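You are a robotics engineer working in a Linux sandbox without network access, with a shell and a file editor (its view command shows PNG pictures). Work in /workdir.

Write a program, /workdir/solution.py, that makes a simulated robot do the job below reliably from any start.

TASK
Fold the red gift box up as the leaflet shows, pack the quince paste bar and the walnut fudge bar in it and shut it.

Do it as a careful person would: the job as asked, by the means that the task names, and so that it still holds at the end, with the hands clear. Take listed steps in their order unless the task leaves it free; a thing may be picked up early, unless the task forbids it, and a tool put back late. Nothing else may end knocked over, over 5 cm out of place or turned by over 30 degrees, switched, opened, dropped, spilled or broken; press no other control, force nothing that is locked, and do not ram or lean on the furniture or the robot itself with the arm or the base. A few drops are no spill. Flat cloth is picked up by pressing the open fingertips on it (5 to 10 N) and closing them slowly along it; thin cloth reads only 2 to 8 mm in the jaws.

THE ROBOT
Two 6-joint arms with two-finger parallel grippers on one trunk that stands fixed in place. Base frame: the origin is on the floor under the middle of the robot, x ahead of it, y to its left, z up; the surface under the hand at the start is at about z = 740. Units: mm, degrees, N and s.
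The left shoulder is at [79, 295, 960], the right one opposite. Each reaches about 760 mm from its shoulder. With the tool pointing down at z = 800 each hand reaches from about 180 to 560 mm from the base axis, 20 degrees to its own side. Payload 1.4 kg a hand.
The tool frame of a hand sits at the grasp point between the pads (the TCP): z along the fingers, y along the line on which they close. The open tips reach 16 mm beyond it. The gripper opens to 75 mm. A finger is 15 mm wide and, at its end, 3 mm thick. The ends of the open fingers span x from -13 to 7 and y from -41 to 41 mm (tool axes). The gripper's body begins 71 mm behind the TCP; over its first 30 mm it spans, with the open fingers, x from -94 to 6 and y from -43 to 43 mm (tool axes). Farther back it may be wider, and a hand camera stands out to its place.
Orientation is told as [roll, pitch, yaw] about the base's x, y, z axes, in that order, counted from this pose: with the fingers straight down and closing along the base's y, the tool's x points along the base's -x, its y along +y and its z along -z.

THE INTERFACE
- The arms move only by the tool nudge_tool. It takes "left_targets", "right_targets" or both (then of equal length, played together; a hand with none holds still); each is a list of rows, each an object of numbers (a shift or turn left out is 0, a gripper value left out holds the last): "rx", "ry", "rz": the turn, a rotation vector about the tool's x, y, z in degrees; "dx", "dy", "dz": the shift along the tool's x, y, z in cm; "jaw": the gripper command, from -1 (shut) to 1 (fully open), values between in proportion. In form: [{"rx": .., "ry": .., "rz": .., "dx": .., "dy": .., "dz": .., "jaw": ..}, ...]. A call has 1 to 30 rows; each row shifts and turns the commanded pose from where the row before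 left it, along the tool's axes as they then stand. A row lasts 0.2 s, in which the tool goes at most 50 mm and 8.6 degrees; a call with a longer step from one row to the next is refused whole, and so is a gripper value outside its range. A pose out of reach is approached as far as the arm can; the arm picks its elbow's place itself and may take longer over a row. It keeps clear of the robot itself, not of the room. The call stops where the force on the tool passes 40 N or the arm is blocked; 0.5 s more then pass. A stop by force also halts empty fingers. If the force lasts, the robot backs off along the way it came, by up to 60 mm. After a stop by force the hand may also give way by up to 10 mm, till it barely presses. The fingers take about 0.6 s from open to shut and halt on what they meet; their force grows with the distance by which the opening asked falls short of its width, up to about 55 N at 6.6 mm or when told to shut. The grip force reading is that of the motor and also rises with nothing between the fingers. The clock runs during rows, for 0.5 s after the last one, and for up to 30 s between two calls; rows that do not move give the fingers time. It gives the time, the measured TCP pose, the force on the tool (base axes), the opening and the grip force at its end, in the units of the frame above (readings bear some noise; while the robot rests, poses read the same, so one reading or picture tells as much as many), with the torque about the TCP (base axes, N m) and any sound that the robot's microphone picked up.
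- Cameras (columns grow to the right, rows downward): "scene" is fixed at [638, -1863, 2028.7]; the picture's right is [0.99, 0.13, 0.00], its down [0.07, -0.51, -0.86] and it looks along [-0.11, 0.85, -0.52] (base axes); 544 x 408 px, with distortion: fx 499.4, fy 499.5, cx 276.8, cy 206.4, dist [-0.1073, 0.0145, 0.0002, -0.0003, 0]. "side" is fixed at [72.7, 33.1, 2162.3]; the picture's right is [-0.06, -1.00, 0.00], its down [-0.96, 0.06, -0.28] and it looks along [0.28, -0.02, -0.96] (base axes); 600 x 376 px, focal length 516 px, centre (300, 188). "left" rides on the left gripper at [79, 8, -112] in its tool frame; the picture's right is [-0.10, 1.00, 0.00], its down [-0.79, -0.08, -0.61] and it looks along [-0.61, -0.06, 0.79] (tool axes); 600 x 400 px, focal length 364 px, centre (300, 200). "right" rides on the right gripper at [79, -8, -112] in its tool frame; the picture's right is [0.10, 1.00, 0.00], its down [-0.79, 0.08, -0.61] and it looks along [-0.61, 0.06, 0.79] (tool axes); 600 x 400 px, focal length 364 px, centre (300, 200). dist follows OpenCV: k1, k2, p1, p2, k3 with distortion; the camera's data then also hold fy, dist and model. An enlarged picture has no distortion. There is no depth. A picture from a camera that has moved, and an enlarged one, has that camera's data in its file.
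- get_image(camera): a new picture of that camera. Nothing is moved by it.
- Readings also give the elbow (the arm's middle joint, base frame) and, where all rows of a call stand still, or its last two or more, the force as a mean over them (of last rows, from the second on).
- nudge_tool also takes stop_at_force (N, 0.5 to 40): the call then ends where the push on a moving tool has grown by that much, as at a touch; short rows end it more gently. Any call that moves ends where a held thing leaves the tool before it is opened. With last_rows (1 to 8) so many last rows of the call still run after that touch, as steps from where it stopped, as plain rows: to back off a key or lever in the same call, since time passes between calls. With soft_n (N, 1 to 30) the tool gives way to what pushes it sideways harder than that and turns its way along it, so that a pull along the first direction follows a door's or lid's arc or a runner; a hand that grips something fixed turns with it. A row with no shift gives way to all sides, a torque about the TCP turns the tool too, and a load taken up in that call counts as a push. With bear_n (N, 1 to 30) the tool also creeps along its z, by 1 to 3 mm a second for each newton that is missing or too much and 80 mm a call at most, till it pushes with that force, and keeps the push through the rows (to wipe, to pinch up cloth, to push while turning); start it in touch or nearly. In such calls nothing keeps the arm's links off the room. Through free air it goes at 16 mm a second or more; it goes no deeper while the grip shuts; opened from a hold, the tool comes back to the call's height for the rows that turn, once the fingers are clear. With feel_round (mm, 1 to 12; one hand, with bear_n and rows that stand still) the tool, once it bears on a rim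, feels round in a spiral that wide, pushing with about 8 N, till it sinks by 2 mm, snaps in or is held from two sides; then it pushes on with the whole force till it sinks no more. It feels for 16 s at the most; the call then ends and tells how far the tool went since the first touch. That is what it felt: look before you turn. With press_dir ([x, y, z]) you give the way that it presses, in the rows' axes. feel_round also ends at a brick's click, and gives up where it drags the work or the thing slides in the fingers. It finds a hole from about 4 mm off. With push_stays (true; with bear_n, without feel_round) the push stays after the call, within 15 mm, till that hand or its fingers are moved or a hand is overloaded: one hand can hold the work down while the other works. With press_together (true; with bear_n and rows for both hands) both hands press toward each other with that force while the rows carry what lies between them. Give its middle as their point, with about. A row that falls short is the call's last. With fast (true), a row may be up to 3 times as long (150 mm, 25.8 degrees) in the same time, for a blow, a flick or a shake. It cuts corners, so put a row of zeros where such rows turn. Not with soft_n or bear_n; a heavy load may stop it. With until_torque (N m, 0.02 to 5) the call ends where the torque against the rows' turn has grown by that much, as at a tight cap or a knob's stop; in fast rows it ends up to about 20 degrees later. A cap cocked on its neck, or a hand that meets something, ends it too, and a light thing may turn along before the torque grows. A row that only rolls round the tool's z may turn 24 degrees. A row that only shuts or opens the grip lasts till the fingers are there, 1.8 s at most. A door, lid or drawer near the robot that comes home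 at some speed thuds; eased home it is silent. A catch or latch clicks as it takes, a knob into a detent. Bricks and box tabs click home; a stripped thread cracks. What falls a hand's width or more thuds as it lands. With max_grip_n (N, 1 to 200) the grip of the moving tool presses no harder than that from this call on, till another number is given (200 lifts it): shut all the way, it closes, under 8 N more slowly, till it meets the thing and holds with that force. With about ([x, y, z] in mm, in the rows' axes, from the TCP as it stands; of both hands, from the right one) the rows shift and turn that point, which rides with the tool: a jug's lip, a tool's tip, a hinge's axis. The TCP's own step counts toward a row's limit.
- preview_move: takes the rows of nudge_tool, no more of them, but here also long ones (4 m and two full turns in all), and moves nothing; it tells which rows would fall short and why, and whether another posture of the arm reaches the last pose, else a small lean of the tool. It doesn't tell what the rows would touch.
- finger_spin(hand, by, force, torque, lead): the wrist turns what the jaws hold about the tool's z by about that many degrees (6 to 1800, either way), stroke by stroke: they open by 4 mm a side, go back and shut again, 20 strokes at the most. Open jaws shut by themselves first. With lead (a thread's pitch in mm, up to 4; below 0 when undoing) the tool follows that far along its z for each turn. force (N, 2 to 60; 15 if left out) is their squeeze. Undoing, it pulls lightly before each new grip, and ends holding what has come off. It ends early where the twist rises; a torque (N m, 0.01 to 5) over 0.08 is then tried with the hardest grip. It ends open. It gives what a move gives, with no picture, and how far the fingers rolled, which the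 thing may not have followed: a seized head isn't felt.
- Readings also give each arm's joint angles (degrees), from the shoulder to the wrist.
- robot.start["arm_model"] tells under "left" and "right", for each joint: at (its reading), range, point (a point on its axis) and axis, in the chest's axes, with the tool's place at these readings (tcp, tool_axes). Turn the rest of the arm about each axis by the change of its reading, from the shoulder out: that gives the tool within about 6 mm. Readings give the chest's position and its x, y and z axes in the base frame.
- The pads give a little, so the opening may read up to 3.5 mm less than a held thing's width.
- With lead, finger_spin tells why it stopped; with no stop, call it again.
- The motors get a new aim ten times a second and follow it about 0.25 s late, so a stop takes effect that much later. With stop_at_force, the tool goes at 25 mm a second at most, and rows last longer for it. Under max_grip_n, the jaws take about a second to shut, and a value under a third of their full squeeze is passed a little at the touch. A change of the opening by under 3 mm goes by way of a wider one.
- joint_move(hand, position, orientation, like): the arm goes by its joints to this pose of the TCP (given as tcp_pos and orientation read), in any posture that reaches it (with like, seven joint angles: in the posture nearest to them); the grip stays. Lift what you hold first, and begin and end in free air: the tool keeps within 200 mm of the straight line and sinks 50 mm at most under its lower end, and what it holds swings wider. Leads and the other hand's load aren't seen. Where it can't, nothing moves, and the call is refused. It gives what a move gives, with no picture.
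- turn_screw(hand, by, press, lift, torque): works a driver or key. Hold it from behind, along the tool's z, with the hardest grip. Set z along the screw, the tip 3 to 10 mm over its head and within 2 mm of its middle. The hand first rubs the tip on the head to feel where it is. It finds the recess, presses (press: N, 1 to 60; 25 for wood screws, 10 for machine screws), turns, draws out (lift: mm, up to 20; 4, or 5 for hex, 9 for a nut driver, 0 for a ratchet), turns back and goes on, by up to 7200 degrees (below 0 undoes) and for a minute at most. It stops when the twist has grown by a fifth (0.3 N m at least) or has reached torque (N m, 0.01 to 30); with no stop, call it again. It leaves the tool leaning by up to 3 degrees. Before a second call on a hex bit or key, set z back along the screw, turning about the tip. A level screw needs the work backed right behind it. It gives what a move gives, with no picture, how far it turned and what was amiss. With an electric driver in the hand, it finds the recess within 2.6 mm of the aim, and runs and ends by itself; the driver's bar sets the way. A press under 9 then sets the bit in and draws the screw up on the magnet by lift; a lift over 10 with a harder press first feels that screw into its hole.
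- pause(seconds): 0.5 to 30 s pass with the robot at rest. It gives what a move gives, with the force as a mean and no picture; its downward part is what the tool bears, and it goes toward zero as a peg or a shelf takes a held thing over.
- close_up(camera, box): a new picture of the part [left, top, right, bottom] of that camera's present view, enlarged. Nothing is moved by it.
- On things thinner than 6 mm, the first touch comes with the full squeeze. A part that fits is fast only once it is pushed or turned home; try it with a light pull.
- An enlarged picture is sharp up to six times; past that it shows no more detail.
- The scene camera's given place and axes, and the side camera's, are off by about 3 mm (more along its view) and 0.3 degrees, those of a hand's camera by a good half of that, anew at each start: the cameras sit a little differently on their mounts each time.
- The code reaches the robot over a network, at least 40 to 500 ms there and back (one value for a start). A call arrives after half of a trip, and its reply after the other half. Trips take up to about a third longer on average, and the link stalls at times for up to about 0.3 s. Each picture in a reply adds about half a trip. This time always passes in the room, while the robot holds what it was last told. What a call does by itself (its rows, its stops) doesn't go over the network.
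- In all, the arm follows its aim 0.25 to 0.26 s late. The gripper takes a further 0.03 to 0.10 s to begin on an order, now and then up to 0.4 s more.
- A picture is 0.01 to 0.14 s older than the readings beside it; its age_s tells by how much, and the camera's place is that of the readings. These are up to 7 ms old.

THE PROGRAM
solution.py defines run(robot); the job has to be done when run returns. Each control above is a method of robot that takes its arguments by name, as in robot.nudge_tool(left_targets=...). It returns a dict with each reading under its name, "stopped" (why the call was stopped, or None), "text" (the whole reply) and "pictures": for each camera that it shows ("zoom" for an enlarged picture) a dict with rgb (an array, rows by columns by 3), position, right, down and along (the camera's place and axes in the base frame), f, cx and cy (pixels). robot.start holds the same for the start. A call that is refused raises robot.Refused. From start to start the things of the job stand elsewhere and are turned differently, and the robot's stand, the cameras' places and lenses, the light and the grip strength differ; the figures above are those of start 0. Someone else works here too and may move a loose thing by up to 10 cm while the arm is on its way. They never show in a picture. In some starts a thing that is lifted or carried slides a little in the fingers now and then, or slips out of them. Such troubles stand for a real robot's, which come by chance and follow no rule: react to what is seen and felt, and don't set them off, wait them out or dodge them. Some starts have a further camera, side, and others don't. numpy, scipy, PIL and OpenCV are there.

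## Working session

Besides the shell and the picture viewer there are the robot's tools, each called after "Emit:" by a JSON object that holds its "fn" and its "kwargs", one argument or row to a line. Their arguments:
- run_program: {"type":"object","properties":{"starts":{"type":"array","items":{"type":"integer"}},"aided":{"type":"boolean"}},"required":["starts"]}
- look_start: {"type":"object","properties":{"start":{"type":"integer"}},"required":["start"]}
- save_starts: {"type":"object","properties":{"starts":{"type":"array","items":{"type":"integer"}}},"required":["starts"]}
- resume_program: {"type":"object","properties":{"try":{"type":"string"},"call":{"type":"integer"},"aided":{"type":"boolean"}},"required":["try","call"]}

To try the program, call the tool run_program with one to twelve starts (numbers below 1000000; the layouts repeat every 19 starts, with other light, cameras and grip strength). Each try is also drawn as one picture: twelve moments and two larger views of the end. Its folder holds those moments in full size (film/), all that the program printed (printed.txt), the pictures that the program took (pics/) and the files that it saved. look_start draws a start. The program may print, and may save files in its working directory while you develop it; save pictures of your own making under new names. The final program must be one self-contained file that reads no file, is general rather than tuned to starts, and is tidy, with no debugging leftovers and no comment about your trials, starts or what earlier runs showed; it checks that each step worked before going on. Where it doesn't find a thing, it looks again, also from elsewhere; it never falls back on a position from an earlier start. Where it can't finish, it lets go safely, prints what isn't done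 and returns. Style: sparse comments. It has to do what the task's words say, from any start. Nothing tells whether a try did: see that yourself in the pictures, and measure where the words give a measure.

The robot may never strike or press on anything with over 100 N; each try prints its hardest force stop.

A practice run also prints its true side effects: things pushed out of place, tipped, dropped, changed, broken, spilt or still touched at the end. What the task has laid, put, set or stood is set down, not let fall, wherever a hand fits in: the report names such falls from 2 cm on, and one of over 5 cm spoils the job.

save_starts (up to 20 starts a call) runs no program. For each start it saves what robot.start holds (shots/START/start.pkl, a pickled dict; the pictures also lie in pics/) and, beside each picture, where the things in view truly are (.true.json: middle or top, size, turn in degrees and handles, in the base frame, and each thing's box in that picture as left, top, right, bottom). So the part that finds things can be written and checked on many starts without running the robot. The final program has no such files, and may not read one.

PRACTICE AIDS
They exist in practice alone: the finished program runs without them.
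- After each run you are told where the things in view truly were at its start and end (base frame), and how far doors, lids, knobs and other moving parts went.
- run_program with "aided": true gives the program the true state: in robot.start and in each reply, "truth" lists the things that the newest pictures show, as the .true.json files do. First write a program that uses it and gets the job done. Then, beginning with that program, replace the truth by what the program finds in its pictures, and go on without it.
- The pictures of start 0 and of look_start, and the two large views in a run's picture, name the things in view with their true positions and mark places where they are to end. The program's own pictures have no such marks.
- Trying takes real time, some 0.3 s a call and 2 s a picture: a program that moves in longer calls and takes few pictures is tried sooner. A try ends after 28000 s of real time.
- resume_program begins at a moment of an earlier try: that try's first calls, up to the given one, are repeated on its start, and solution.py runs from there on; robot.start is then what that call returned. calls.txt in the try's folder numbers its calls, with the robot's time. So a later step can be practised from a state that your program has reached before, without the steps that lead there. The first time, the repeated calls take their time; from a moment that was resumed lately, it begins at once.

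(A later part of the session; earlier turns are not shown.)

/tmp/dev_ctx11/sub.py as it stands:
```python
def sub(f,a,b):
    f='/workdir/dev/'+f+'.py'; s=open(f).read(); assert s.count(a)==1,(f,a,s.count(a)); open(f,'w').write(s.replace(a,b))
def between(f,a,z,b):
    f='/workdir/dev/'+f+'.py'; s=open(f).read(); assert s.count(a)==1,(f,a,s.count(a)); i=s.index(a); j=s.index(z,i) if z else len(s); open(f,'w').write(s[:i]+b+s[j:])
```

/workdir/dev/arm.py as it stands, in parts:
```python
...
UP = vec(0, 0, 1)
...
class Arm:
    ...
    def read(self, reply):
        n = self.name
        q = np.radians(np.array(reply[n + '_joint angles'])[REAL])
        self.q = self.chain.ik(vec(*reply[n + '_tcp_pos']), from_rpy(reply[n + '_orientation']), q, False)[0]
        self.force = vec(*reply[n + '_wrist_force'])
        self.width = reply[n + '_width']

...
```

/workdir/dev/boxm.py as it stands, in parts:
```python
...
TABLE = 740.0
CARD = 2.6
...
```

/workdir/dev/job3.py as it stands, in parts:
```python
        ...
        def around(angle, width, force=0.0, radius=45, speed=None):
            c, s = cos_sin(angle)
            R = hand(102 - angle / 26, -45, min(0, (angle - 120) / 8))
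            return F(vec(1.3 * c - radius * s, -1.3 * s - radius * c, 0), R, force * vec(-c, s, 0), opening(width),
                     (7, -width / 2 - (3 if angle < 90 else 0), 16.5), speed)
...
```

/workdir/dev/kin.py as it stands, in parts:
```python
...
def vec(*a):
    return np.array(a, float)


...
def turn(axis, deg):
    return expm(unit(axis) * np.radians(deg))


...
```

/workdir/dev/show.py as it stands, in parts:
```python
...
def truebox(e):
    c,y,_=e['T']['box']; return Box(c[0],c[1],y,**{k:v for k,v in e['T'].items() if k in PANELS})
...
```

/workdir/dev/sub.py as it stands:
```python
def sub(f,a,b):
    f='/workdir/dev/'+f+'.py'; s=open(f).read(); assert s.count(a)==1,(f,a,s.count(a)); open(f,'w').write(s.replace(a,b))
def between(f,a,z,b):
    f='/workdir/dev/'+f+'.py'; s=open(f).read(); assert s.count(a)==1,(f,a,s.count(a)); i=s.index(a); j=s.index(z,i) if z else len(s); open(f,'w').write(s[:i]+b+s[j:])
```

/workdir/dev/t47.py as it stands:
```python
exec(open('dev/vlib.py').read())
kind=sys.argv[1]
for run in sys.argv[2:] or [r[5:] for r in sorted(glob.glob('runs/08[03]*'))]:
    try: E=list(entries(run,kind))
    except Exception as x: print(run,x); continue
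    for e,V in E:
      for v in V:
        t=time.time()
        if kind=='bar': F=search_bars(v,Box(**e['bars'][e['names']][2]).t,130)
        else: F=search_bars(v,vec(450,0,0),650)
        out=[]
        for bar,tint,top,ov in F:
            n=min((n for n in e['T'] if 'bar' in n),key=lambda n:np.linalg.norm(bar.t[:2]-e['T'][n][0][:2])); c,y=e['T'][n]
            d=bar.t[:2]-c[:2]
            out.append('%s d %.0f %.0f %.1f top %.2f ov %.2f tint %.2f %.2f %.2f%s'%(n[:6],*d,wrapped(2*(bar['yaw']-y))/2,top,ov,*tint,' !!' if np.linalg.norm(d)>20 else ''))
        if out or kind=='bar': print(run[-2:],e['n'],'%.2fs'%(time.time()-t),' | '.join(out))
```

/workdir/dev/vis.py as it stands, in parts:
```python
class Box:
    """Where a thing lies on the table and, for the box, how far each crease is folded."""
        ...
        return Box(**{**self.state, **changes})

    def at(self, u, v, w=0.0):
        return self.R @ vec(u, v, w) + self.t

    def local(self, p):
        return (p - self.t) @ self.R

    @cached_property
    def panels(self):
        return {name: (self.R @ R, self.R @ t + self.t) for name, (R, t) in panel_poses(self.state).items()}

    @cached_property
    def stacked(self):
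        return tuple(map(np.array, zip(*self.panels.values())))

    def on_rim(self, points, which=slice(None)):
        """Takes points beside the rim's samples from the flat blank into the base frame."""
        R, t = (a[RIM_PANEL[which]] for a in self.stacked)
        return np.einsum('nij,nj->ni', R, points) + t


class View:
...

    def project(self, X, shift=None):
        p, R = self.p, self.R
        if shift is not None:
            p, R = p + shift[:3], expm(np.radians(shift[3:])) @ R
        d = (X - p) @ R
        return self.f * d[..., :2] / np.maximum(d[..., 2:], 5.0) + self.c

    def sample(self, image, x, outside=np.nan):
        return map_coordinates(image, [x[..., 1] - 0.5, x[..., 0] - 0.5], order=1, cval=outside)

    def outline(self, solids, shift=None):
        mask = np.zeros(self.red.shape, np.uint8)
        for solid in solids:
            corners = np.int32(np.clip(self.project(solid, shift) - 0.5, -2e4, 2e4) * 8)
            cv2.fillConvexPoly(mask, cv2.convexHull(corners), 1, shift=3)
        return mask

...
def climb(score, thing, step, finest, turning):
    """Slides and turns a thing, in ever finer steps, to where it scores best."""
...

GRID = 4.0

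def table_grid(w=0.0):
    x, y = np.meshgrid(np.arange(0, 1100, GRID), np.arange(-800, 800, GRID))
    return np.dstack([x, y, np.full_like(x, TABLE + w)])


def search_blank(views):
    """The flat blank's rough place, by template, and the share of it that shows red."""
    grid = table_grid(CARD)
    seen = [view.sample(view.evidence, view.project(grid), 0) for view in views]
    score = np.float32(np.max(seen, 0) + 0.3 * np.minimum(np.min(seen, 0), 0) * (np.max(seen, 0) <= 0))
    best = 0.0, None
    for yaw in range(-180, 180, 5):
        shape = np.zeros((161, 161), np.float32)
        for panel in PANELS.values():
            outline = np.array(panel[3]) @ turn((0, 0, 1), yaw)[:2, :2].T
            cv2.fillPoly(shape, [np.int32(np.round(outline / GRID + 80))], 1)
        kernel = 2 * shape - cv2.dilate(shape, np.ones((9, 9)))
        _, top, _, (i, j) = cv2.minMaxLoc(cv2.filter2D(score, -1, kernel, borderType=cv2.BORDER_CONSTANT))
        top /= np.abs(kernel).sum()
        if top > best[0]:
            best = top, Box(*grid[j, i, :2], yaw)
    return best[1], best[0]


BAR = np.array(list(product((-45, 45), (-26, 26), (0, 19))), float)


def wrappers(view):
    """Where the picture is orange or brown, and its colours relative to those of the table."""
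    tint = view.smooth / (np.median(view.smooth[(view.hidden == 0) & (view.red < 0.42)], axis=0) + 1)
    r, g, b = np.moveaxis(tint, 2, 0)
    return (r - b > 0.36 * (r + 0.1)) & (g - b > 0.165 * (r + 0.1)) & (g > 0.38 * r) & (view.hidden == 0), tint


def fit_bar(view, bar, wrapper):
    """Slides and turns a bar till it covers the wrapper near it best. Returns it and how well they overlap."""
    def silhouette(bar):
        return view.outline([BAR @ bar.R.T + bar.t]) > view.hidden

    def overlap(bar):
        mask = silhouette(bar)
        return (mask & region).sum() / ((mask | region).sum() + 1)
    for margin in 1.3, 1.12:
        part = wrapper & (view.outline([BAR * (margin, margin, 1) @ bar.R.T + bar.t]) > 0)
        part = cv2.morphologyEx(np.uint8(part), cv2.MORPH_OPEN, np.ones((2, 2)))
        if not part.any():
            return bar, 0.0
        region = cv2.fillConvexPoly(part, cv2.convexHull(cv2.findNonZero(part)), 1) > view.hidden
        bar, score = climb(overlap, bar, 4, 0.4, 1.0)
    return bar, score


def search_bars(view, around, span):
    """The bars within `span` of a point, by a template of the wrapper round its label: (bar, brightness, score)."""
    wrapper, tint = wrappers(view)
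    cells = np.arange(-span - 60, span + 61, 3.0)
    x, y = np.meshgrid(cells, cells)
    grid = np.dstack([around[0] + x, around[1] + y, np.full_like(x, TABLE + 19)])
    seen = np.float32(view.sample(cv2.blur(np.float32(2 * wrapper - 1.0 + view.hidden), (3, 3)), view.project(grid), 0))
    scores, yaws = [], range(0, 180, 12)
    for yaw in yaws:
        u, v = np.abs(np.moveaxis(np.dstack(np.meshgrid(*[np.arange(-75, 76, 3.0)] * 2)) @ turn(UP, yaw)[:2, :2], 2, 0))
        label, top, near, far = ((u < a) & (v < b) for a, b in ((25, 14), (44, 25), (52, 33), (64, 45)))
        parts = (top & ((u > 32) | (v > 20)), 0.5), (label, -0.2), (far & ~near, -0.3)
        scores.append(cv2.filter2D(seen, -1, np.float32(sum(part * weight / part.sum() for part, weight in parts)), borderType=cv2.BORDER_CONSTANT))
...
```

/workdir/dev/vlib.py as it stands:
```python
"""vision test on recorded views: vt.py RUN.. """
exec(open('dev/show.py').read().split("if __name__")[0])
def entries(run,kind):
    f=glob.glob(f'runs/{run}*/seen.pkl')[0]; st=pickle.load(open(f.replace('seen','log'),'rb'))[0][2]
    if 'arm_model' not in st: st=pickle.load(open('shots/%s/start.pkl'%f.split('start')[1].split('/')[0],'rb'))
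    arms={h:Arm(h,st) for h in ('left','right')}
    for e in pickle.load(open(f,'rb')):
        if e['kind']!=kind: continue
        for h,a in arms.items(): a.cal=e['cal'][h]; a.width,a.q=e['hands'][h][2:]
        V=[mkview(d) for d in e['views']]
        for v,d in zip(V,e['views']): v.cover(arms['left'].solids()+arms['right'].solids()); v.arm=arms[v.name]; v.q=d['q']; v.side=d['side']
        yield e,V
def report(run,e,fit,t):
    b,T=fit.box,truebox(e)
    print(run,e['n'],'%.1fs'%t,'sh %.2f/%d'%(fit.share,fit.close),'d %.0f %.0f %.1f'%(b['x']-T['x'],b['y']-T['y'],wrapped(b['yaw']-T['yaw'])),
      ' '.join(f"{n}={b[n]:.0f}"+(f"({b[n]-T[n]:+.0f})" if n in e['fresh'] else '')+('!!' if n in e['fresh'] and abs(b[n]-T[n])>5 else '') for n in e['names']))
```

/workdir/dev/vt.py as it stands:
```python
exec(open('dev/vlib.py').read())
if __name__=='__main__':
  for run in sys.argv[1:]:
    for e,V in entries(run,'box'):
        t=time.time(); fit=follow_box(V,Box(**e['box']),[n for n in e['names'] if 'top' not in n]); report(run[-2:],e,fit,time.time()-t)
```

View /workdir/pics/s.png

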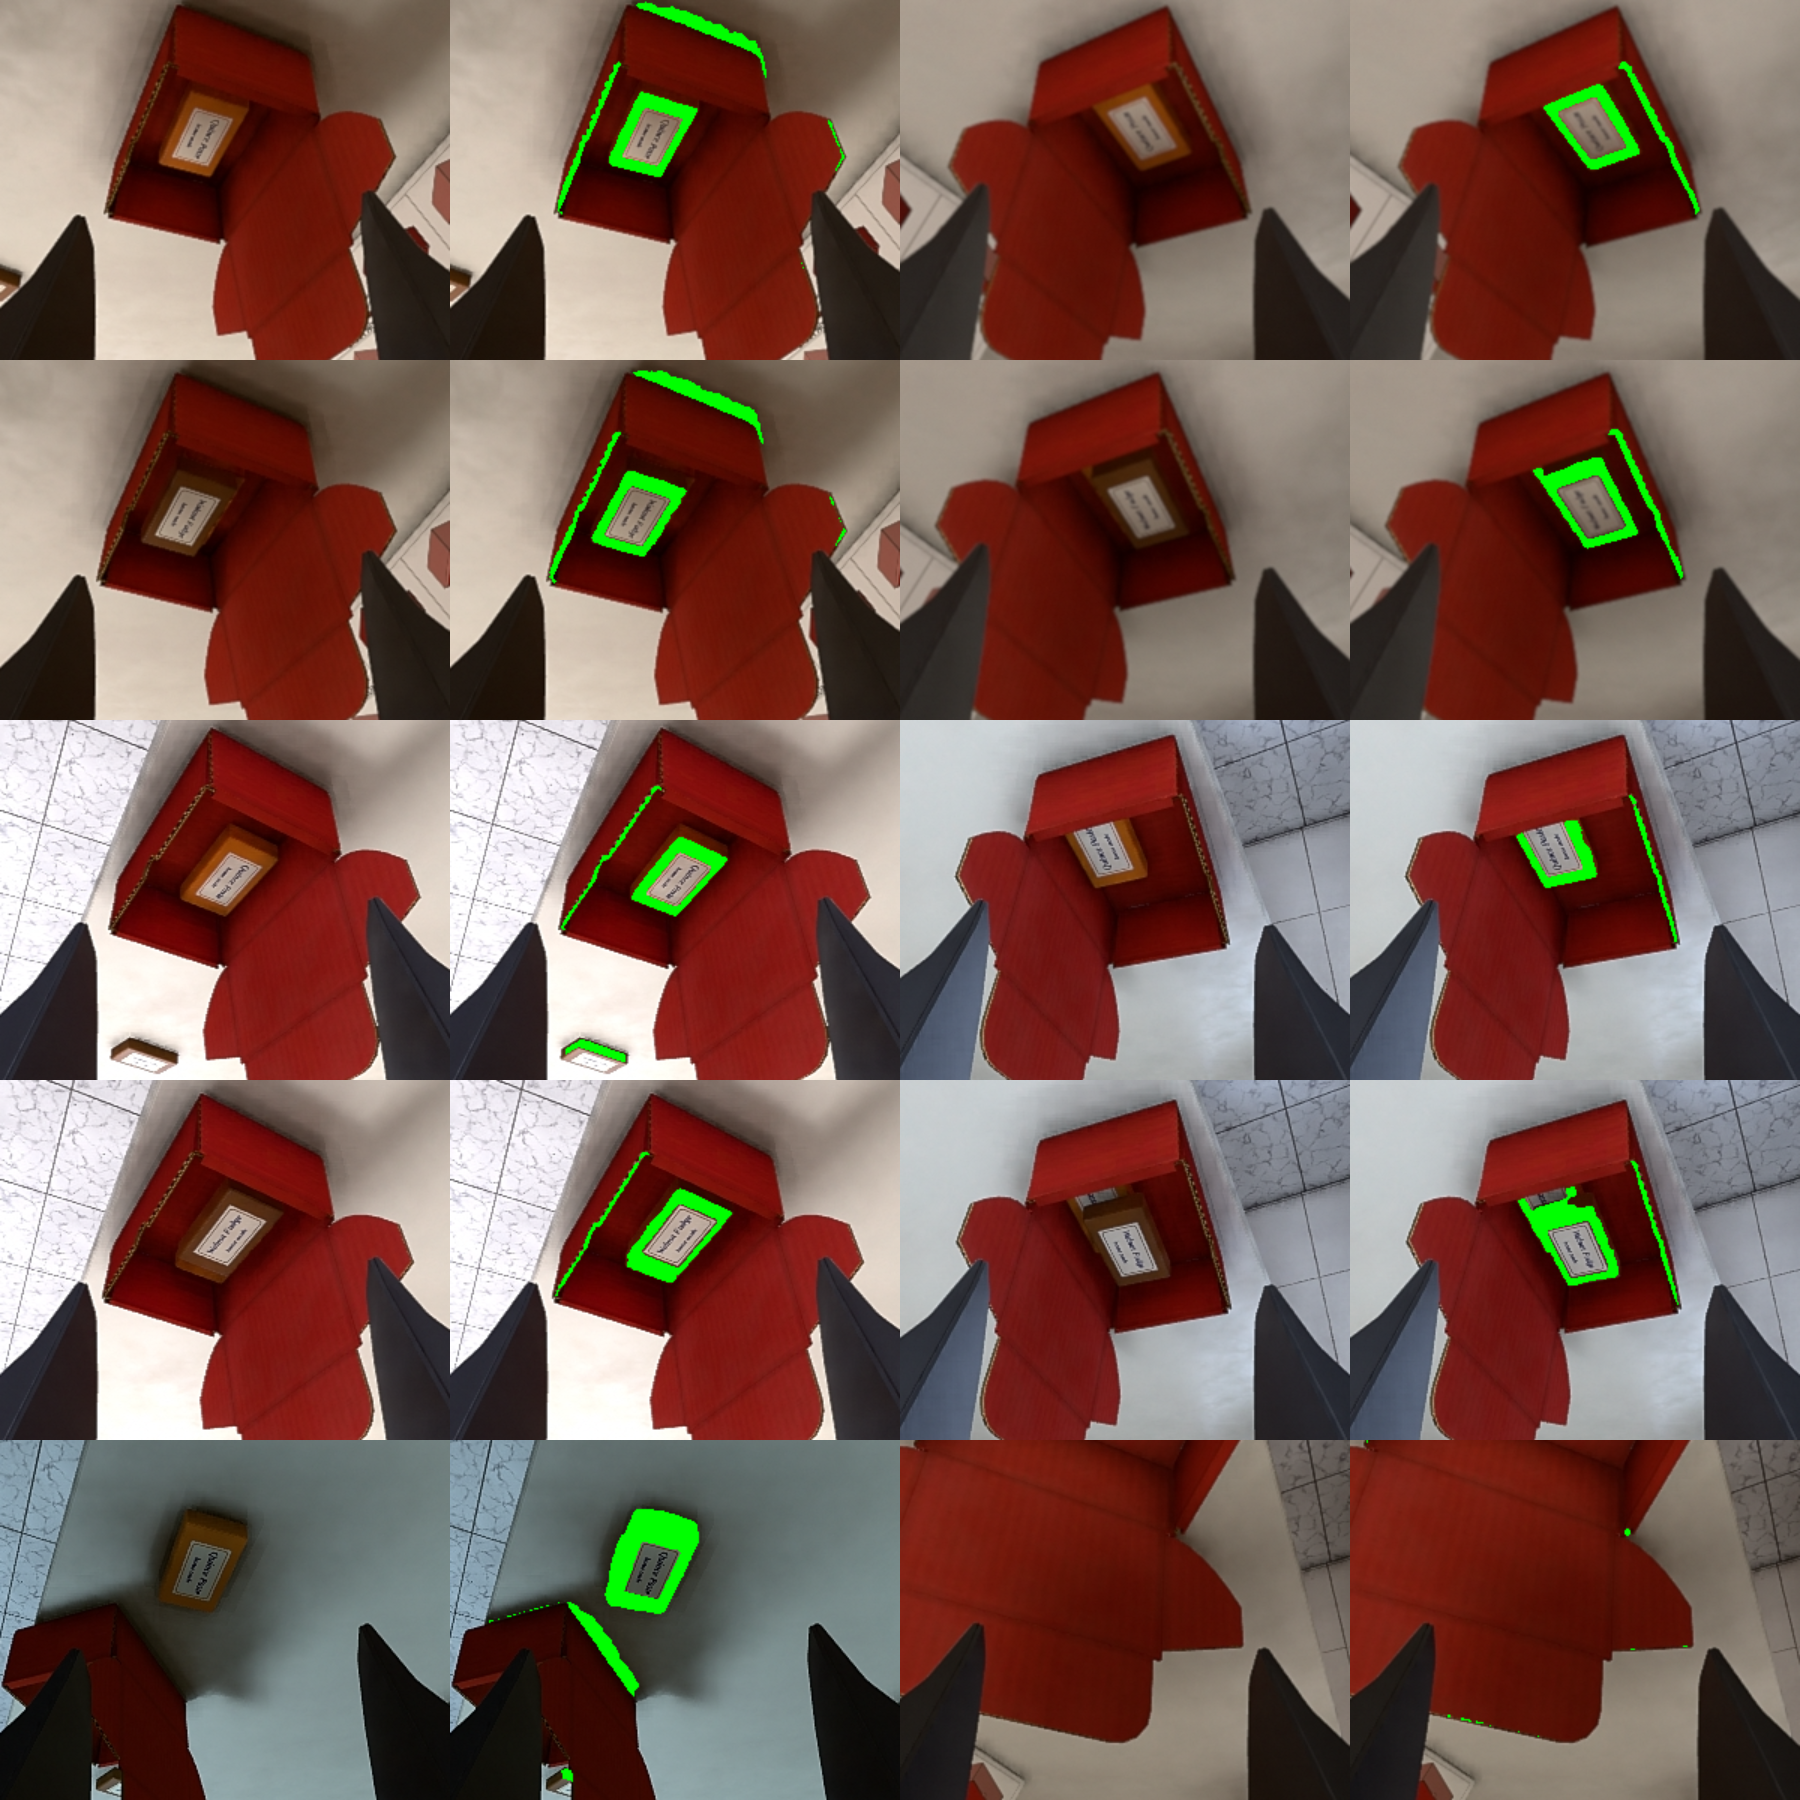

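```bash
cd /workdir && python3 - <<'E'
import sys; sys.path.insert(0,'/workdir/dev')
from sub import *
between('vis','BAR = np.array(',None,'''BAR = np.array(list(product((-45, 45), (-26, 26), (0, 19))), float)


def match_bars(views, around, span, height):
    """How well a wrapper round a label fits each spot at that height; the spots, the scores and the yaws."""
    grid = table_grid(around, span + 60, 3.0, height)
    seen = np.mean([view.sample(cv2.blur(np.float32(2.0 * view.wrapper - 1 + view.hidden), (3, 3)), view.project(grid), 0) for view in views], 0)
    scores = []
    for yaw in range(0, 180, 12):
        u, v, _ = np.abs(np.moveaxis(table_grid((0, 0), 75, 3.0, 0) @ turn(UP, yaw), 2, 0))
        label, top, near, far = ((u < a) & (v < b) for a, b in ((25, 14), (44, 25), (52, 33), (64, 45)))
        parts = (top & ((u > 32) | (v > 20)), 0.5), (label, -0.2), (far & ~near, -0.3)
        kernel = np.float32(sum(part * weight / part.sum() for part, weight in parts))
        scores.append(cv2.filter2D(np.float32(seen), -1, kernel, borderType=cv2.BORDER_CONSTANT))
    return grid, np.max(scores, 0), 12 * np.argmax(scores, 0)


def fit_bar(view, bar):
    """Slides and turns a bar till it covers the wrapper near it best. Returns it and how well they overlap."""
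    def overlap(bar):
        mask = view.outline([BAR @ bar.R.T + bar.t]) > view.hidden
        return (mask & region).sum() / ((mask | region).sum() + 1)
    for margin in 1.3, 1.12:
        part = view.outline([BAR * (margin, margin, 1) @ bar.R.T + bar.t]) & view.wrapper
        part = cv2.morphologyEx(part, cv2.MORPH_OPEN, np.ones((2, 2)))
        if not part.any():
            return bar, 0.0
        region = cv2.fillConvexPoly(part, cv2.convexHull(cv2.findNonZero(part)), 1) > view.hidden
        bar, score = climb(overlap, bar, 4, 0.4, 1.0)
    return bar, score


def search_bars(view, around, span):
    """The bars on the table within `span` of a point, the clearest first, and how bright their wrappers are."""
    grid, scores, yaws = match_bars([view], around, span, 19)
    found = []
    while scores.max() > 0.55 and len(found) < 4:
        _, _, _, (i, j) = cv2.minMaxLoc(scores)
        bar, overlap = fit_bar(view, Box(*grid[j, i, :2], yaws[j, i]))
        if overlap > 0.8:
            face = view.outline([BAR[1::2] @ bar.R.T + bar.t]) & view.wrapper
            found.append((bar, np.median(view.tint[face > 0, 0]), scores[j, i], overlap))
        cv2.circle(scores, (i, j), 25, 0, -1)
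    return found


def count_bars(views, box):
    """The number of bars in the box, by the height at which both views agree on the top one."""
    scores = [match_bars(views, box.t, 0, CARD + 19 * n)[1].max() for n in (1, 2)]
    print(np.round(scores,2))
    return int(np.argmax([0.4] + scores))
''')
between('vis','GRID = 4.0','def search_blank','''def table_grid(around, span, step, height):
    x, y = np.meshgrid(*[np.arange(-span, span + 1, step)] * 2)
    return np.dstack([around[0] + x, around[1] + y, np.full_like(x, TABLE + height)])


''')
sub('vis','grid = table_grid(CARD)','grid = table_grid((600, 0), 680, 4.0, CARD)')
sub('vis','outline / GRID + 80','outline / 4 + 80')
sub('vis','''    def project(self, X''','''    @cached_property
    def tint(self):
        """The colours relative to those of the table."""
        return self.smooth / (np.median(self.smooth[(self.hidden == 0) & (self.red < 0.42)], axis=0) + 1)

    @cached_property
    def wrapper(self):
        r, g, b = np.moveaxis(self.tint, 2, 0)
        return (r - b > 0.36 * (r + 0.1)) & (g - b > 0.165 * (r + 0.1)) & (g > 0.38 * r) & (self.hidden == 0)

    def project(self, X''')
E
cat > dev/t49.py <<'E'
exec(open('dev/vlib.py').read())
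np.set_printoptions(precision=2)
for run in sys.argv[1:]:
    for e,V in entries(run,'box'):
        if len(V)==2 and e['box'].get('outerL',0)>80 and e['box'].get('outerR',0)>80:
            T=truebox(e); n=sum(np.abs(T.local(vec(*e['T'][k][0]))[:2]).max()<50 for k in e['T'] if 'bar' in k)
            print(run,e['n'],n,end=' '); print('   ',count_bars(V,T))
E
python3 dev/t49.py 083_start14 083_start21 083_start25 083_start26 083_start27 | paste - -
```

```text
083_start14 203 0 [0.11 0.11]	    0
083_start14 218 0 [0.13 0.12]	    0
083_start14 236 1 [0.81 0.39]	    1
083_start14 252 2 [0.45 0.69]	    2
083_start14 267 2 [0.37 0.73]	    2
083_start14 282 2 [0.4  0.68]	    2
083_start14 293 2 [0.46 0.72]	    2
083_start14 303 2 [0.13 0.12]	    0
083_start21 207 0 [0.11 0.11]	    0
083_start21 228 1 [0.62 0.37]	    1
083_start21 246 1 [0.08 0.09]	    0
083_start21 261 1 [0.14 0.12]	    0
083_start21 276 1 [0.14 0.12]	    0
083_start21 291 1 [0.14 0.12]	    0
083_start21 306 1 [0.14 0.12]	    0
083_start25 194 0 [0.11 0.11]	    0
083_start25 221 0 [0.12 0.11]	    0
083_start25 240 0 [0.14 0.16]	    0
083_start25 257 0 [0.14 0.11]	    0
083_start25 271 0 [0.11 0.12]	    0
083_start26 214 0 [0.11 0.11]	    0
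083_start26 230 1 [0.6  0.42]	    1
083_start26 246 2 [0.35 0.8 ]	    2
083_start26 261 2 [0.33 0.76]	    2
083_start26 276 2 [0.35 0.73]	    2
083_start26 287 2 [0.38 0.76]	    2
083_start26 297 2 [0.16 0.17]	    0
083_start26 307 2 [0.15 0.14]	    0
083_start26 317 2 [0.13 0.13]	    0
083_start26 327 2 [0.15 0.14]	    0
083_start27 197 0 [0.13 0.12]	    0
083_start27 212 1 [0.82 0.41]	    1
083_start27 227 1 [0.78 0.41]	    1
083_start27 243 2 [0.39 0.74]	    2
083_start27 258 2 [0.38 0.75]	    2
083_start27 273 2 [0.36 0.71]	    2
083_start27 284 2 [0.37 0.79]	    2
083_start27 294 2 [0.12 0.12]	    0
```

```bash
cd /workdir && cat pr.sh; grep -h -n -E "^(bar|over|gripped|down|packed|Starting|coaxed)" runs/083_start{14,27,26,21,25}/printed.txt | cut -c1-150; grep -h -E "slip|moved|Someone|someone" -r runs/08*/*.txt | head
```

```text
# pr.sh N [drop-regex]: the first N lines of the last run's prints, shortened
cat $(ls -d runs/* | tail -1)/printed.txt | sed -E "s/ (${2:-zzz})=[-0-9.]+//g" | cut -c1-200 | head -${1:-50}
5:bar quince paste bar [515.0, 434.0, 749.0] -116.0
6:over bar l 30 tip (-195 123 32) err (1 4 0) F (-2 -6 1) w74.8 |  box 474,206,741 -67 0
7:gripped l 32 tip (-193 126 8) err (-1 1 2) F (-1 -1 2) w51.8 |  box 474,206,741 -67 0
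8:down l 33 tip (-242 130 9) err (-1 1 1) F (1 -1 3) w51.8 |  box 474,206,741 -67 0
9:bar quince paste bar [498.0, 478.0, 749.0] -158.0
10:bar walnut fudge bar [407.0, -271.0, 749.0] 98.0
11:over bar r 40 tip (414 -248 34) err (-1 0 -2) F (0 -2 -1) w75.1 |  box 474,206,741 -67 0
12:gripped r 42 tip (413 -248 11) err (0 0 -1) F (0 0 4) w51.5 |  box 474,206,741 -67 0
13:down r 43 tip (548 -306 12) err (3 3 -2) F (0 -1 7) w51.5 |  box 474,206,741 -67 0
14:bar walnut fudge bar [407.0, -410.0, 749.0] 163.0
52:gripped l 101 tip (-46 -55 46) err (1 2 2) F (1 -1 5) w2.7 | fearR=-10 front=90 fearL=-10 bearR=-13 bearL=-13 back=77 lid=-6 box 398,-25,741 -16 0
87:down l 155 tip (-84 -13 0) err (0 8 26) F (1 1 12) w9.1 | fearR=96 front=86 innerL=99 topL=82 fearL=90 outerL=90 bearR=85 bearL=90 back=85 box 430,
113:down r 195 tip (87 -16 2) err (-3 9 24) F (-1 1 12) w9.9 | fearR=90 front=86 topR=82 innerR=98 outerR=90 innerL=98 topL=81 fearL=90 outerL=90 bear
118:bar quince paste bar [498.0, 478.0, 749.0] -158.0
119:over bar l 207 tip (-474 73 32) err (-2 4 0) F (1 -5 1) w74.8 | fearR=89 front=86 topR=82 innerR=97 outerR=90 topL=81 bearR=89 back=85 lid=-6 tuck
120:gripped l 209 tip (-469 85 21) err (-7 -8 -11) F (0 1 8) w0.0 | fearR=89 front=86 topR=82 innerR=97 outerR=90 topL=81 bearR=89 back=85 lid=-6 tuck
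121:Starting over: the quince paste bar is not in the fingers
123:bar quince paste bar [471.0, 426.0, 749.0] -152.0
124:bar quince paste bar [471.0, 426.0, 749.0] -152.0
125:over bar l 224 tip (-423 51 37) err (-2 -2 -5) F (2 -5 1) w74.8 | fearR=89 front=86 topR=82 innerR=97 outerR=90 outerL=90 bearR=89 bearL=89 lid=-6
126:gripped l 226 tip (-423 51 11) err (-2 -2 -1) F (1 1 2) w51.7 | fearR=89 front=86 topR=82 innerR=97 outerR=90 outerL=90 bearR=89 bearL=89 lid=-6 t
127:over box l 230 tip (-1 -2 86) err (1 4 4) F (2 1 -3) w51.7 | fearR=89 front=86 topR=82 innerR=97 outerR=90 innerL=98 topL=81 fearL=90 outerL=90 be
128:down l 231 tip (3 2 17) err (-3 0 -4) F (0 0 1) w51.7 | fearR=89 front=86 topR=82 innerR=97 outerR=90 innerL=98 topL=81 fearL=90 outerL=90 bearR=8
129:packed l 233 tip (-129 -41 159) err (-1 3 -4) F (2 4 1) w59.2 | front=86 topR=82 innerL=98 topL=81 fearL=90 outerL=90 bearL=89 back=85 lid=-7 tuck
131:bar walnut fudge bar [407.0, -410.0, 749.0] 163.0
132:over bar r 240 tip (409 -36 31) err (1 6 1) F (1 -1 -2) w75.0 | fearR=89 topR=82 innerR=97 outerR=90 innerL=98 topL=81 fearL=90 outerL=90 bearL=89
133:gripped r 242 tip (410 -31 12) err (0 1 -2) F (1 1 4) w51.4 | fearR=89 topR=82 innerR=97 outerR=90 innerL=98 topL=81 fearL=90 outerL=90 bearL=89 l
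134:over box r 246 tip (0 1 92) err (0 1 -2) F (5 -5 -3) w51.4 | fearR=89 front=86 topR=82 innerR=97 outerR=90 innerL=98 topL=81 outerL=90 bearR=89 ba
135:down r 247 tip (-2 4 33) err (2 -2 -2) F (0 1 0) w51.4 | fearR=89 front=86 topR=82 innerR=97 outerR=90 innerL=98 topL=81 outerL=90 bearR=89 bearL=
136:packed r 249 tip (131 -39 158) err (-1 1 -3) F (-2 2 0) w59.5 | fearR=89 front=86 topR=82 innerR=97 outerR=90 topL=81 bearR=89 back=85 lid=-7 tuck
42:gripped r 78 tip (46 -55 45) err (0 0 3) F (-1 -1 3) w2.6 | bearR=-13 lid=-3 back=75 bearL=-13 fearR=-13 front=90 fearL=-13 box 410,27,741 -168 0
80:down l 132 tip (-84 -7 24) err (1 0 2) F (-1 -3 21) w8.8 | bearR=89 back=85 wingL=0.5 bearL=90 fearR=89 outerL=90 front=85 fearL=90 topL=71 innerL=
82:down l 136 tip (-86 -13 21) err (4 6 5) F (-1 -5 27) w8.9 | bearR=89 back=85 wingL=0.5 bearL=90 fearR=89 outerL=90 front=85 fearL=90 topL=75 innerL
84:down l 140 tip (-88 -18 16) err (6 11 10) F (-1 -4 29) w8.7 | bearR=89 back=85 wingL=0.5 bearL=90 fearR=89 outerL=90 front=85 fearL=90 topL=77 inne
112:down r 185 tip (83 -2 25) err (0 -4 1) F (1 -4 24) w8.9 | bearR=90 back=85 outerR=90 topR=68 innerR=112 bearL=89 fearR=90 outerL=90 front=85 fearL
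114:down r 189 tip (84 -12 1) err (-1 6 25) F (0 0 18) w8.7 | bearR=90 back=85 outerR=90 topR=81 innerR=99 bearL=89 fearR=90 outerL=90 front=85 fearL=
119:bar quince paste bar [347.0, 443.0, 749.0] 88.0
120:over bar l 200 tip (-442 -72 31) err (-1 1 1) F (1 0 2) w75.0 | bearR=90 lid=-2.9 tuck=-0.9 back=85 outerR=90 topR=81 innerR=99 fearR=90 outerL=90
121:gripped l 202 tip (-442 -72 10) err (-1 0 0) F (1 -1 4) w51.8 | bearR=90 lid=-2.9 tuck=-0.9 back=85 outerR=90 topR=81 innerR=99 fearR=90 outerL=90
122:over box l 206 tip (-2 1 85) err (2 1 5) F (3 4 -2) w51.8 | bearR=90 lid=-2.9 back=85 outerR=90 topR=81 innerR=99 bearL=89 outerL=90 front=85 fear
123:down l 207 tip (0 3 15) err (0 -1 -3) F (1 0 1) w51.8 | bearR=90 back=85 outerR=90 topR=81 innerR=99 bearL=89 fearR=90 outerL=90 front=85 fearL=89
124:packed l 209 tip (-132 -41 156) err (2 3 -1) F (2 4 -1) w59.4 | lid=-4 tuck=-1.1 back=85 topR=81 bearL=89 outerL=90 front=85 fearL=89 topL=85 inne
126:bar walnut fudge bar [284.0, -345.0, 749.0] 162.0
127:over bar r 216 tip (340 -166 34) err (2 4 -2) F (-1 1 -3) w75.1 | lid=-4 tuck=-1.1 outerR=90 topR=81 innerR=99 bearL=89 fearR=90 outerL=90 fearL=8
128:gripped r 218 tip (342 -164 9) err (1 2 1) F (-1 0 4) w56.7 | lid=-4 tuck=-1.1 outerR=90 topR=81 innerR=99 bearL=89 fearR=90 outerL=90 fearL=89 to
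129:Starting over: the walnut fudge bar is not in the fingers
133:bar walnut fudge bar [287.0, -345.0, 749.0] 153.0
134:over bar r 231 tip (343 -159 35) err (0 0 -3) F (-2 0 -2) w72.4 | lid=-4 tuck=-1.1 outerR=90 topR=81 innerR=99 bearL=89 fearR=90 outerL=90 fearL=8
135:gripped r 233 tip (343 -159 10) err (0 0 0) F (0 2 3) w51.7 | lid=-4 tuck=-1.1 outerR=90 topR=81 innerR=99 bearL=89 fearR=90 outerL=90 fearL=89 to
136:over box r 237 tip (1 -1 81) err (-1 3 9) F (-2 0 0) w51.7 | bearR=90 lid=-4 back=85 outerR=90 topR=81 innerR=99 bearL=89 fearR=90 outerL=90 front
137:down r 238 tip (-1 -2 31) err (0 1 1) F (-2 3 8) w51.7 | bearR=90 back=85 outerR=90 topR=81 innerR=99 bearL=89 fearR=90 outerL=90 front=85 fearL=8
138:packed r 240 tip (132 -38 142) err (-2 2 13) F (-3 4 1) w59.5 | bearR=90 lid=-4 tuck=-1.2 back=85 outerR=90 topR=81 innerR=99 fearR=90 front=85 to
4:bar walnut fudge bar [568.0, -261.0, 749.0] 50.0
5:over bar r 32 tip (-299 149 38) err (-1 0 -6) F (4 5 -1) w75.0 |  box 501,67,741 128 0
6:gripped r 34 tip (-301 149 12) err (1 0 -2) F (1 2 4) w51.5 |  box 501,67,741 128 0
7:down r 35 tip (-389 296 12) err (0 -3 -2) F (0 1 5) w51.5 |  box 501,67,741 128 0
8:bar walnut fudge bar [506.0, -418.0, 749.0] -16.0
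52:gripped r 99 tip (45 -55 49) err (1 0 -1) F (1 1 4) w2.8 | outerR=-1.3 fearR=-12 bearR=-13 front=89 back=75 fearL=-12 bearL=-13 box 421,49,741 -177
87:down l 153 tip (-83 -9 21) err (0 3 5) F (-1 -5 22) w9.0 | fearR=93 bearR=88 front=86 back=86 fearL=90 bearL=90 outerL=90 topL=80 innerL=100 box 42
107:down r 185 tip (79 -3 16) err (5 -2 10) F (1 -1 15) w17.5 | innerR=93 topR=78 outerR=89 fearR=89 bearR=89 front=86 back=86 fearL=89 bearL=89 outer
109:down r 189 tip (82 -7 -2) err (-1 11 28) F (-1 0 13) w16.4 | innerR=103 topR=71 outerR=90 fearR=89 bearR=89 front=86 back=86 fearL=89 bearL=89 out
111:down r 194 tip (84 -8 -3) err (-5 13 29) F (0 -2 24) w13.9 | innerR=108 topR=69 outerR=90 fearR=90 bearR=90 front=86 back=86 fearL=89 bearL=89 out
119:down r 206 tip (85 -15 -1) err (-2 9 27) F (-1 -1 13) w9.7 | innerR=98 topR=83 outerR=90 fearR=90 bearR=90 front=86 back=86 fearL=90 bearL=90 oute
124:bar quince paste bar [561.0, 396.0, 749.0] -19.0
125:over bar l 218 tip (-403 130 40) err (1 -2 -8) F (1 -7 0) w74.8 | innerR=98 tuck=-0.7 topR=82 outerR=90 fearR=90 bearR=89 front=86 bearL=89 outerL
126:gripped l 220 tip (-402 132 15) err (0 -4 -5) F (0 0 4) w51.5 | innerR=98 tuck=-0.7 topR=82 outerR=90 fearR=90 bearR=89 front=86 bearL=89 outerL=9
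127:over box l 224 tip (0 1 92) err (0 1 -2) F (-3 -4 -2) w51.5 | innerR=98 tuck=-0.7 topR=82 front=86 back=86 fearL=90 bearL=89 outerL=90 topL=80 inn
128:down l 225 tip (21 25 43) err (-19 -28 -30) F (-1 -1 3) w51.5 | innerR=98 topR=82 outerR=90 fearR=90 bearR=89 front=86 back=86 lid=2.9 bearL=90 ou
129:packed l 227 tip (-126 -55 157) err (2 2 -2) F (2 4 1) w58.8 | tuck=-1.2 topR=82 front=86 back=85 lid=-1.2 fearL=90 bearL=89 outerL=90 topL=80 inn
131:bar walnut fudge bar [506.0, -418.0, 749.0] -16.0
132:over bar r 234 tip (408 119 27) err (2 4 5) F (0 -1 -3) w74.8 | tuck=-1.2 outerR=90 bearR=89 front=86 lid=-1.2 fearL=90 bearL=89 outerL=90 topL=80
133:gripped r 236 tip (408 124 10) err (1 -1 0) F (-1 -3 3) w51.6 | tuck=-1.2 outerR=90 bearR=89 front=86 lid=-1.2 fearL=90 bearL=89 outerL=90 topL=80
134:over box r 240 tip (3 -1 86) err (-3 3 4) F (0 0 -4) w51.5 | innerR=97 topR=82 outerR=90 fearR=89 bearR=89 front=86 back=85 lid=-1.2 outerL=90 top
135:down r 241 tip (-9 12 42) err (9 -10 -11) F (1 0 2) w51.5 | innerR=97 topR=82 outerR=90 bearR=89 front=86 back=85 lid=-1.7 fearL=90 bearL=89 outer
136:packed r 243 tip (132 -41 157) err (-2 3 -2) F (-2 4 -1) w59.0 | innerR=97 tuck=-1.2 topR=82 outerR=90 fearR=89 bearR=89 front=86 back=85 lid=-1.5
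4:bar quince paste bar [515.0, 239.0, 749.0] -14.0
5:over bar l 32 tip (-93 -173 34) err (1 1 -2) F (4 -3 0) w75.1 |  box 497,45,741 -157 0
6:gripped l 34 tip (-93 -173 12) err (1 1 -2) F (0 -2 4) w51.7 |  box 497,45,741 -157 0
7:down l 35 tip (-156 -345 12) err (-2 4 -2) F (0 0 5) w51.7 |  box 497,45,741 -157 0
8:bar quince paste bar [505.0, 424.0, 749.0] 15.0
52:gripped r 100 tip (45 -55 48) err (0 0 0) F (0 1 4) w2.1 | bearR=-13 fearR=-14 back=75 front=89 bearL=-13 fearL=-14 box 434,35,741 -169 0
87:down l 154 tip (-82 -11 22) err (-1 4 4) F (-1 -3 24) w9.0 | bearR=86 fearR=90 back=86 front=87 bearL=90 fearL=90 outerL=90 topL=71 innerL=109 box 
89:down l 158 tip (-83 -14 17) err (1 7 9) F (-1 -5 27) w8.6 | bearR=86 fearR=90 back=86 front=87 bearL=90 fearL=90 outerL=90 topL=82 innerL=98 box 42
109:down r 190 tip (80 -3 17) err (4 -3 9) F (0 0 15) w16.7 | innerR=94 topR=76 bearR=89 outerR=89 fearR=89 back=86 front=87 bearL=90 fearL=90 outerL=
111:down r 194 tip (82 -5 3) err (0 4 23) F (0 1 12) w16.3 | innerR=101 topR=72 bearR=89 outerR=89 fearR=89 back=86 front=87 bearL=90 fearL=90 outerL=
113:down r 199 tip (86 -7 -3) err (-6 10 29) F (1 -2 23) w9.0 | innerR=100 topR=81 bearR=90 outerR=90 fearR=90 back=86 front=87 bearL=90 fearL=90 oute
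118:bar quince paste bar [505.0, 424.0, 749.0] 15.0
119:over bar l 211 tip (-428 54 29) err (-2 5 3) F (1 -2 -2) w75.2 | innerR=98 topR=81 bearR=90 outerR=90 fearR=90 tuck=-0.7 front=87 bearL=90 outerL=
120:gripped l 213 tip (-429 59 11) err (-1 1 -1) F (0 0 4) w51.5 | innerR=98 topR=81 bearR=90 outerR=90 fearR=90 tuck=-0.7 front=87 bearL=90 outerL=90
121:over box l 217 tip (2 5 90) err (-2 -3 0) F (-2 -2 -3) w51.5 | innerR=98 topR=81 back=86 tuck=-0.7 front=87 bearL=90 fearL=90 outerL=90 topL=82 in
122:down l 218 tip (23 24 46) err (-18 -30 -33) F (-1 -2 3) w51.5 | innerR=98 topR=81 bearR=90 outerR=90 fearR=90 back=86 lid=3 front=87 bearL=90 oute
123:Starting over: stopped in row 4 (left hand): the arm was blocked (hand on something outside); the commanded pose is now the measured one
127:bar quince paste bar [457.0, -24.0, 752.0] -99.0
128:bar quince paste bar [408.0, -129.0, 752.0] -117.0
129:bar quince paste bar [378.0, -169.0, 752.0] -126.0
130:bar quince paste bar [348.0, -207.0, 752.0] -122.0
131:Starting over: left hand out of reach, approached as far as the arm can: row 4 (row 4: the arm would meet the other arm; short by 5.0 mm and 0.0 d
135:bar walnut fudge bar [487.0, -376.0, 749.0] 42.0
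136:over bar r 250 tip (54 178 30) err (-1 0 2) F (-1 1 0) w74.7 | innerR=98 topR=81 bearR=90 outerR=90 wingR=1.1 fearR=90 back=86 lid=-1.7 tuck=-1.9 
137:gripped r 252 tip (51 182 21) err (2 -3 -11) F (0 -1 8) w0.0 | innerR=98 topR=81 bearR=90 outerR=90 wingR=1.3 fearR=90 back=86 lid=-6 tuck=-0.6 fr
138:Starting over: the walnut fudge bar is not in the fingers
143:bar walnut fudge bar [488.0, -376.0, 749.0] 43.0
144:over bar r 265 tip (59 177 26) err (-2 1 6) F (1 -2 0) w75.1 | innerR=98 topR=81 bearR=90 outerR=90 wingR=1.8 fearR=90 back=86 lid=-4 tuck=-4 fron
145:gripped r 267 tip (56 173 20) err (3 -2 -10) F (1 -3 14) w0.0 | innerR=98 topR=81 bearR=90 outerR=90 wingR=1.4 fearR=90 back=86 lid=-6 front=87 wi
146:Starting over: the walnut fudge bar is not in the fingers
149:bar walnut fudge bar [490.0, -377.0, 749.0] 43.0
150:over bar r 280 tip (60 170 24) err (-2 4 8) F (1 -2 0) w75.0 | innerR=98 topR=81 bearR=90 outerR=90 wingR=1.4 fearR=90 back=86 lid=-4 tuck=-4 fron
151:gripped r 282 tip (55 166 20) err (2 -4 -10) F (1 -2 14) w0.0 | innerR=98 topR=81 bearR=90 outerR=90 wingR=1.3 fearR=90 back=86 lid=-6 front=87 wi
152:Starting over: the walnut fudge bar is not in the fingers
157:bar walnut fudge bar [489.0, -384.0, 749.0] 42.0
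158:over bar r 295 tip (61 167 24) err (-1 3 8) F (0 -2 -1) w74.4 | innerR=98 topR=81 bearR=90 outerR=90 wingR=1.4 fearR=90 back=86 lid=-4 tuck=-2.9 f
159:gripped r 297 tip (53 162 20) err (3 -2 -10) F (0 -3 15) w0.0 | innerR=98 topR=81 bearR=90 outerR=90 wingR=1.4 fearR=90 back=86 lid=-6 front=87 wi
160:Starting over: the walnut fudge bar is not in the fingers
5:bar walnut fudge bar [502.0, -162.0, 749.0] 150.0
6:over bar r 30 tip (248 220 35) err (1 -1 -3) F (5 -4 0) w75.2 |  box 448,165,741 -122 0
7:gripped r 32 tip (247 219 11) err (1 0 -1) F (0 1 4) w51.6 |  box 448,165,741 -122 0
8:down r 33 tip (474 347 12) err (-2 2 -2) F (0 -1 5) w51.6 |  box 448,165,741 -122 0
9:bar walnut fudge bar [490.0, -422.0, 749.0] 164.0
46:gripped r 91 tip (44 -56 48) err (1 1 0) F (2 1 4) w2.8 | front=90 fearL=-14 fearR=-14 back=74 bearL=-12 bearR=-12 lid=-0.5 box 421,33,742 -169 0
81:down l 145 tip (-81 -2 13) err (-4 -3 13) F (1 0 12) w17.2 | front=88 fearL=89 fearR=91 outerL=89 topL=76 innerL=94 back=86 bearL=89 bearR=84 box 4
83:down l 149 tip (-81 -4 -2) err (2 10 28) F (1 0 14) w16.4 | front=88 fearL=90 fearR=91 outerL=90 topL=71 innerL=104 back=85 bearL=89 bearR=84 box 4
85:down l 154 tip (-84 -4 -3) err (6 11 29) F (0 -1 20) w10.9 | front=87 fearL=90 fearR=91 outerL=90 topL=82 innerL=98 back=85 bearL=90 bearR=84 box 4
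105:down r 186 tip (85 -13 1) err (-3 6 25) F (-1 1 8) w9.7 | front=86 fearL=90 fearR=90 outerL=90 outerR=90 topL=82 topR=84 innerL=98 back=85 innerR=
110:bar quince paste bar [643.0, 390.0, 749.0] -72.0
111:coaxed l 198 tip (-400 258 55) err (0 3 15) F (0 2 -2) w0.1 | front=86 fearR=89 outerR=90 topR=83 back=85 innerR=96 bearR=89 tuck=-1.0 box 417,2,7
112:bar quince paste bar [607.0, 372.0, 749.0] -47.0
113:bar quince paste bar [607.0, 372.0, 749.0] -47.0
114:over bar l 204 tip (-351 217 28) err (-1 4 4) F (1 -7 -1) w75.1 | front=86 fearR=89 outerL=90 outerR=90 topR=83 innerR=96 bearL=89 bearR=89 tuck=-
115:gripped l 206 tip (-352 221 6) err (0 0 4) F (2 -6 3) w51.7 | front=86 fearR=89 outerL=90 outerR=90 topR=83 innerR=96 bearL=89 bearR=89 tuck=-1.0 
117:over box l 210 tip (-117 116 76) err (9 2 14) F (0 0 -1) w51.7 | front=86 fearL=89 outerL=90 topL=82 innerL=98 back=85 bearL=89 bearR=89 wingL=1.9
118:down l 211 tip (-114 142 5) err (13 -1 8) F (-2 0 6) w51.7 | front=86 fearL=89 outerL=90 topL=82 innerL=98 back=85 bearL=89 bearR=89 wingL=1.2 lid
119:Starting over: stopped in row 4 (left hand): the force on the tool passed its limit at 40 N (the readings are from after the stop); the commanded 
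124:bar quince paste bar [414.0, 16.0, 749.0] -84.0
125:bar quince paste bar [414.0, 16.0, 749.0] -84.0
126:over bar l 227 tip (-108 154 35) err (2 2 -3) F (-5 -1 1) w74.8 | front=86 fearL=90 outerL=90 topL=82 innerL=98 back=85 bearL=89 bearR=89 wingL=1.
127:gripped l 229 tip (-107 153 9) err (1 3 1) F (-2 0 5) w52.0 | front=86 fearL=90 outerL=90 topL=82 innerL=98 back=85 bearL=89 bearR=89 wingL=1.3 li
128:Starting over: left hand out of reach, approached as far as the arm can: row 5 (row 5: the arm would meet the other arm; short by 11.0 mm and 2.0 
132:bar quince paste bar [330.0, -51.0, 749.0] -54.0
133:bar quince paste bar [330.0, -51.0, 749.0] -54.0
134:over bar l 246 tip (-143 180 38) err (0 1 -6) F (-5 1 0) w74.9 | front=86 fearL=90 outerL=90 topL=82 topR=83 innerL=98 back=85 bearL=89 bearR=89 w
135:gripped l 248 tip (-142 179 14) err (-1 2 -4) F (0 -1 5) w51.5 | front=86 fearL=90 outerL=90 topL=82 topR=83 innerL=98 back=85 bearL=89 bearR=89 w
140:Starting over: the left hand cannot reach [ 356. -222.  855.] miss 1 q [60. 73. 15. 64. 95. 30.] low 172
152:bar quince paste bar [257.0, -183.0, 858.0] -27.0
153:bar quince paste bar [257.0, -183.0, 858.0] -27.0
154:Starting over: right hand out of reach, approached as far as the arm can: row 4 (row 4: the arm would meet the robot's body; short by 8.0 mm and 2
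```

```bash
cd /workdir && python3 - <<'E'
import sys; sys.path.insert(0,'/workdir/dev')
from sub import *
sub('vis','''            face = view.outline([BAR[1::2] @ bar.R.T + bar.t]) & view.wrapper
            found.append((bar, np.median(view.tint[face > 0, 0]), scores[j, i], overlap))
''','''            face, label = (view.outline([BAR[1::2] * (k, k, 1) @ bar.R.T + bar.t]) > 0 for k in (1, 0.5))
            found.append((bar, np.median(view.smooth[face & view.wrapper, 0]) / np.percentile(view.smooth[label, 0], 75), scores[j, i], overlap))
''')
sub('vis','    print(np.round(scores,2))\n','')
E
sed -i "s/tint %.2f %.2f %.2f%s'%(n\[:6\],\*d,wrapped(2\*(bar\['yaw'\]-y))\/2,top,ov,\*tint/tint %.2f%s'%(n[:6],*d,wrapped(2*(bar['yaw']-y))\/2,top,ov,tint/" dev/t47.py; python3 dev/t47.py bar | awk '{print $4,$14}' | sort | uniq -c | tr '\n' ';'
```

```text
     11  ;      1 quince 0.63;      1 quince 0.66;      1 quince 0.77;      1 quince 0.79;      4 quince 0.80;      7 quince 0.81;      3 quince 0.82;      2 quince 0.83;      1 quince 0.84;      1 quince 0.88;      2 walnut 0.44;      2 walnut 0.45;      1 walnut 0.46;      1 walnut 0.47;      1 walnut 0.48;      1 walnut 0.49;      3 walnut 0.50;      3 walnut 0.51;      1 walnut 0.52;      1 walnut 0.55;
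```

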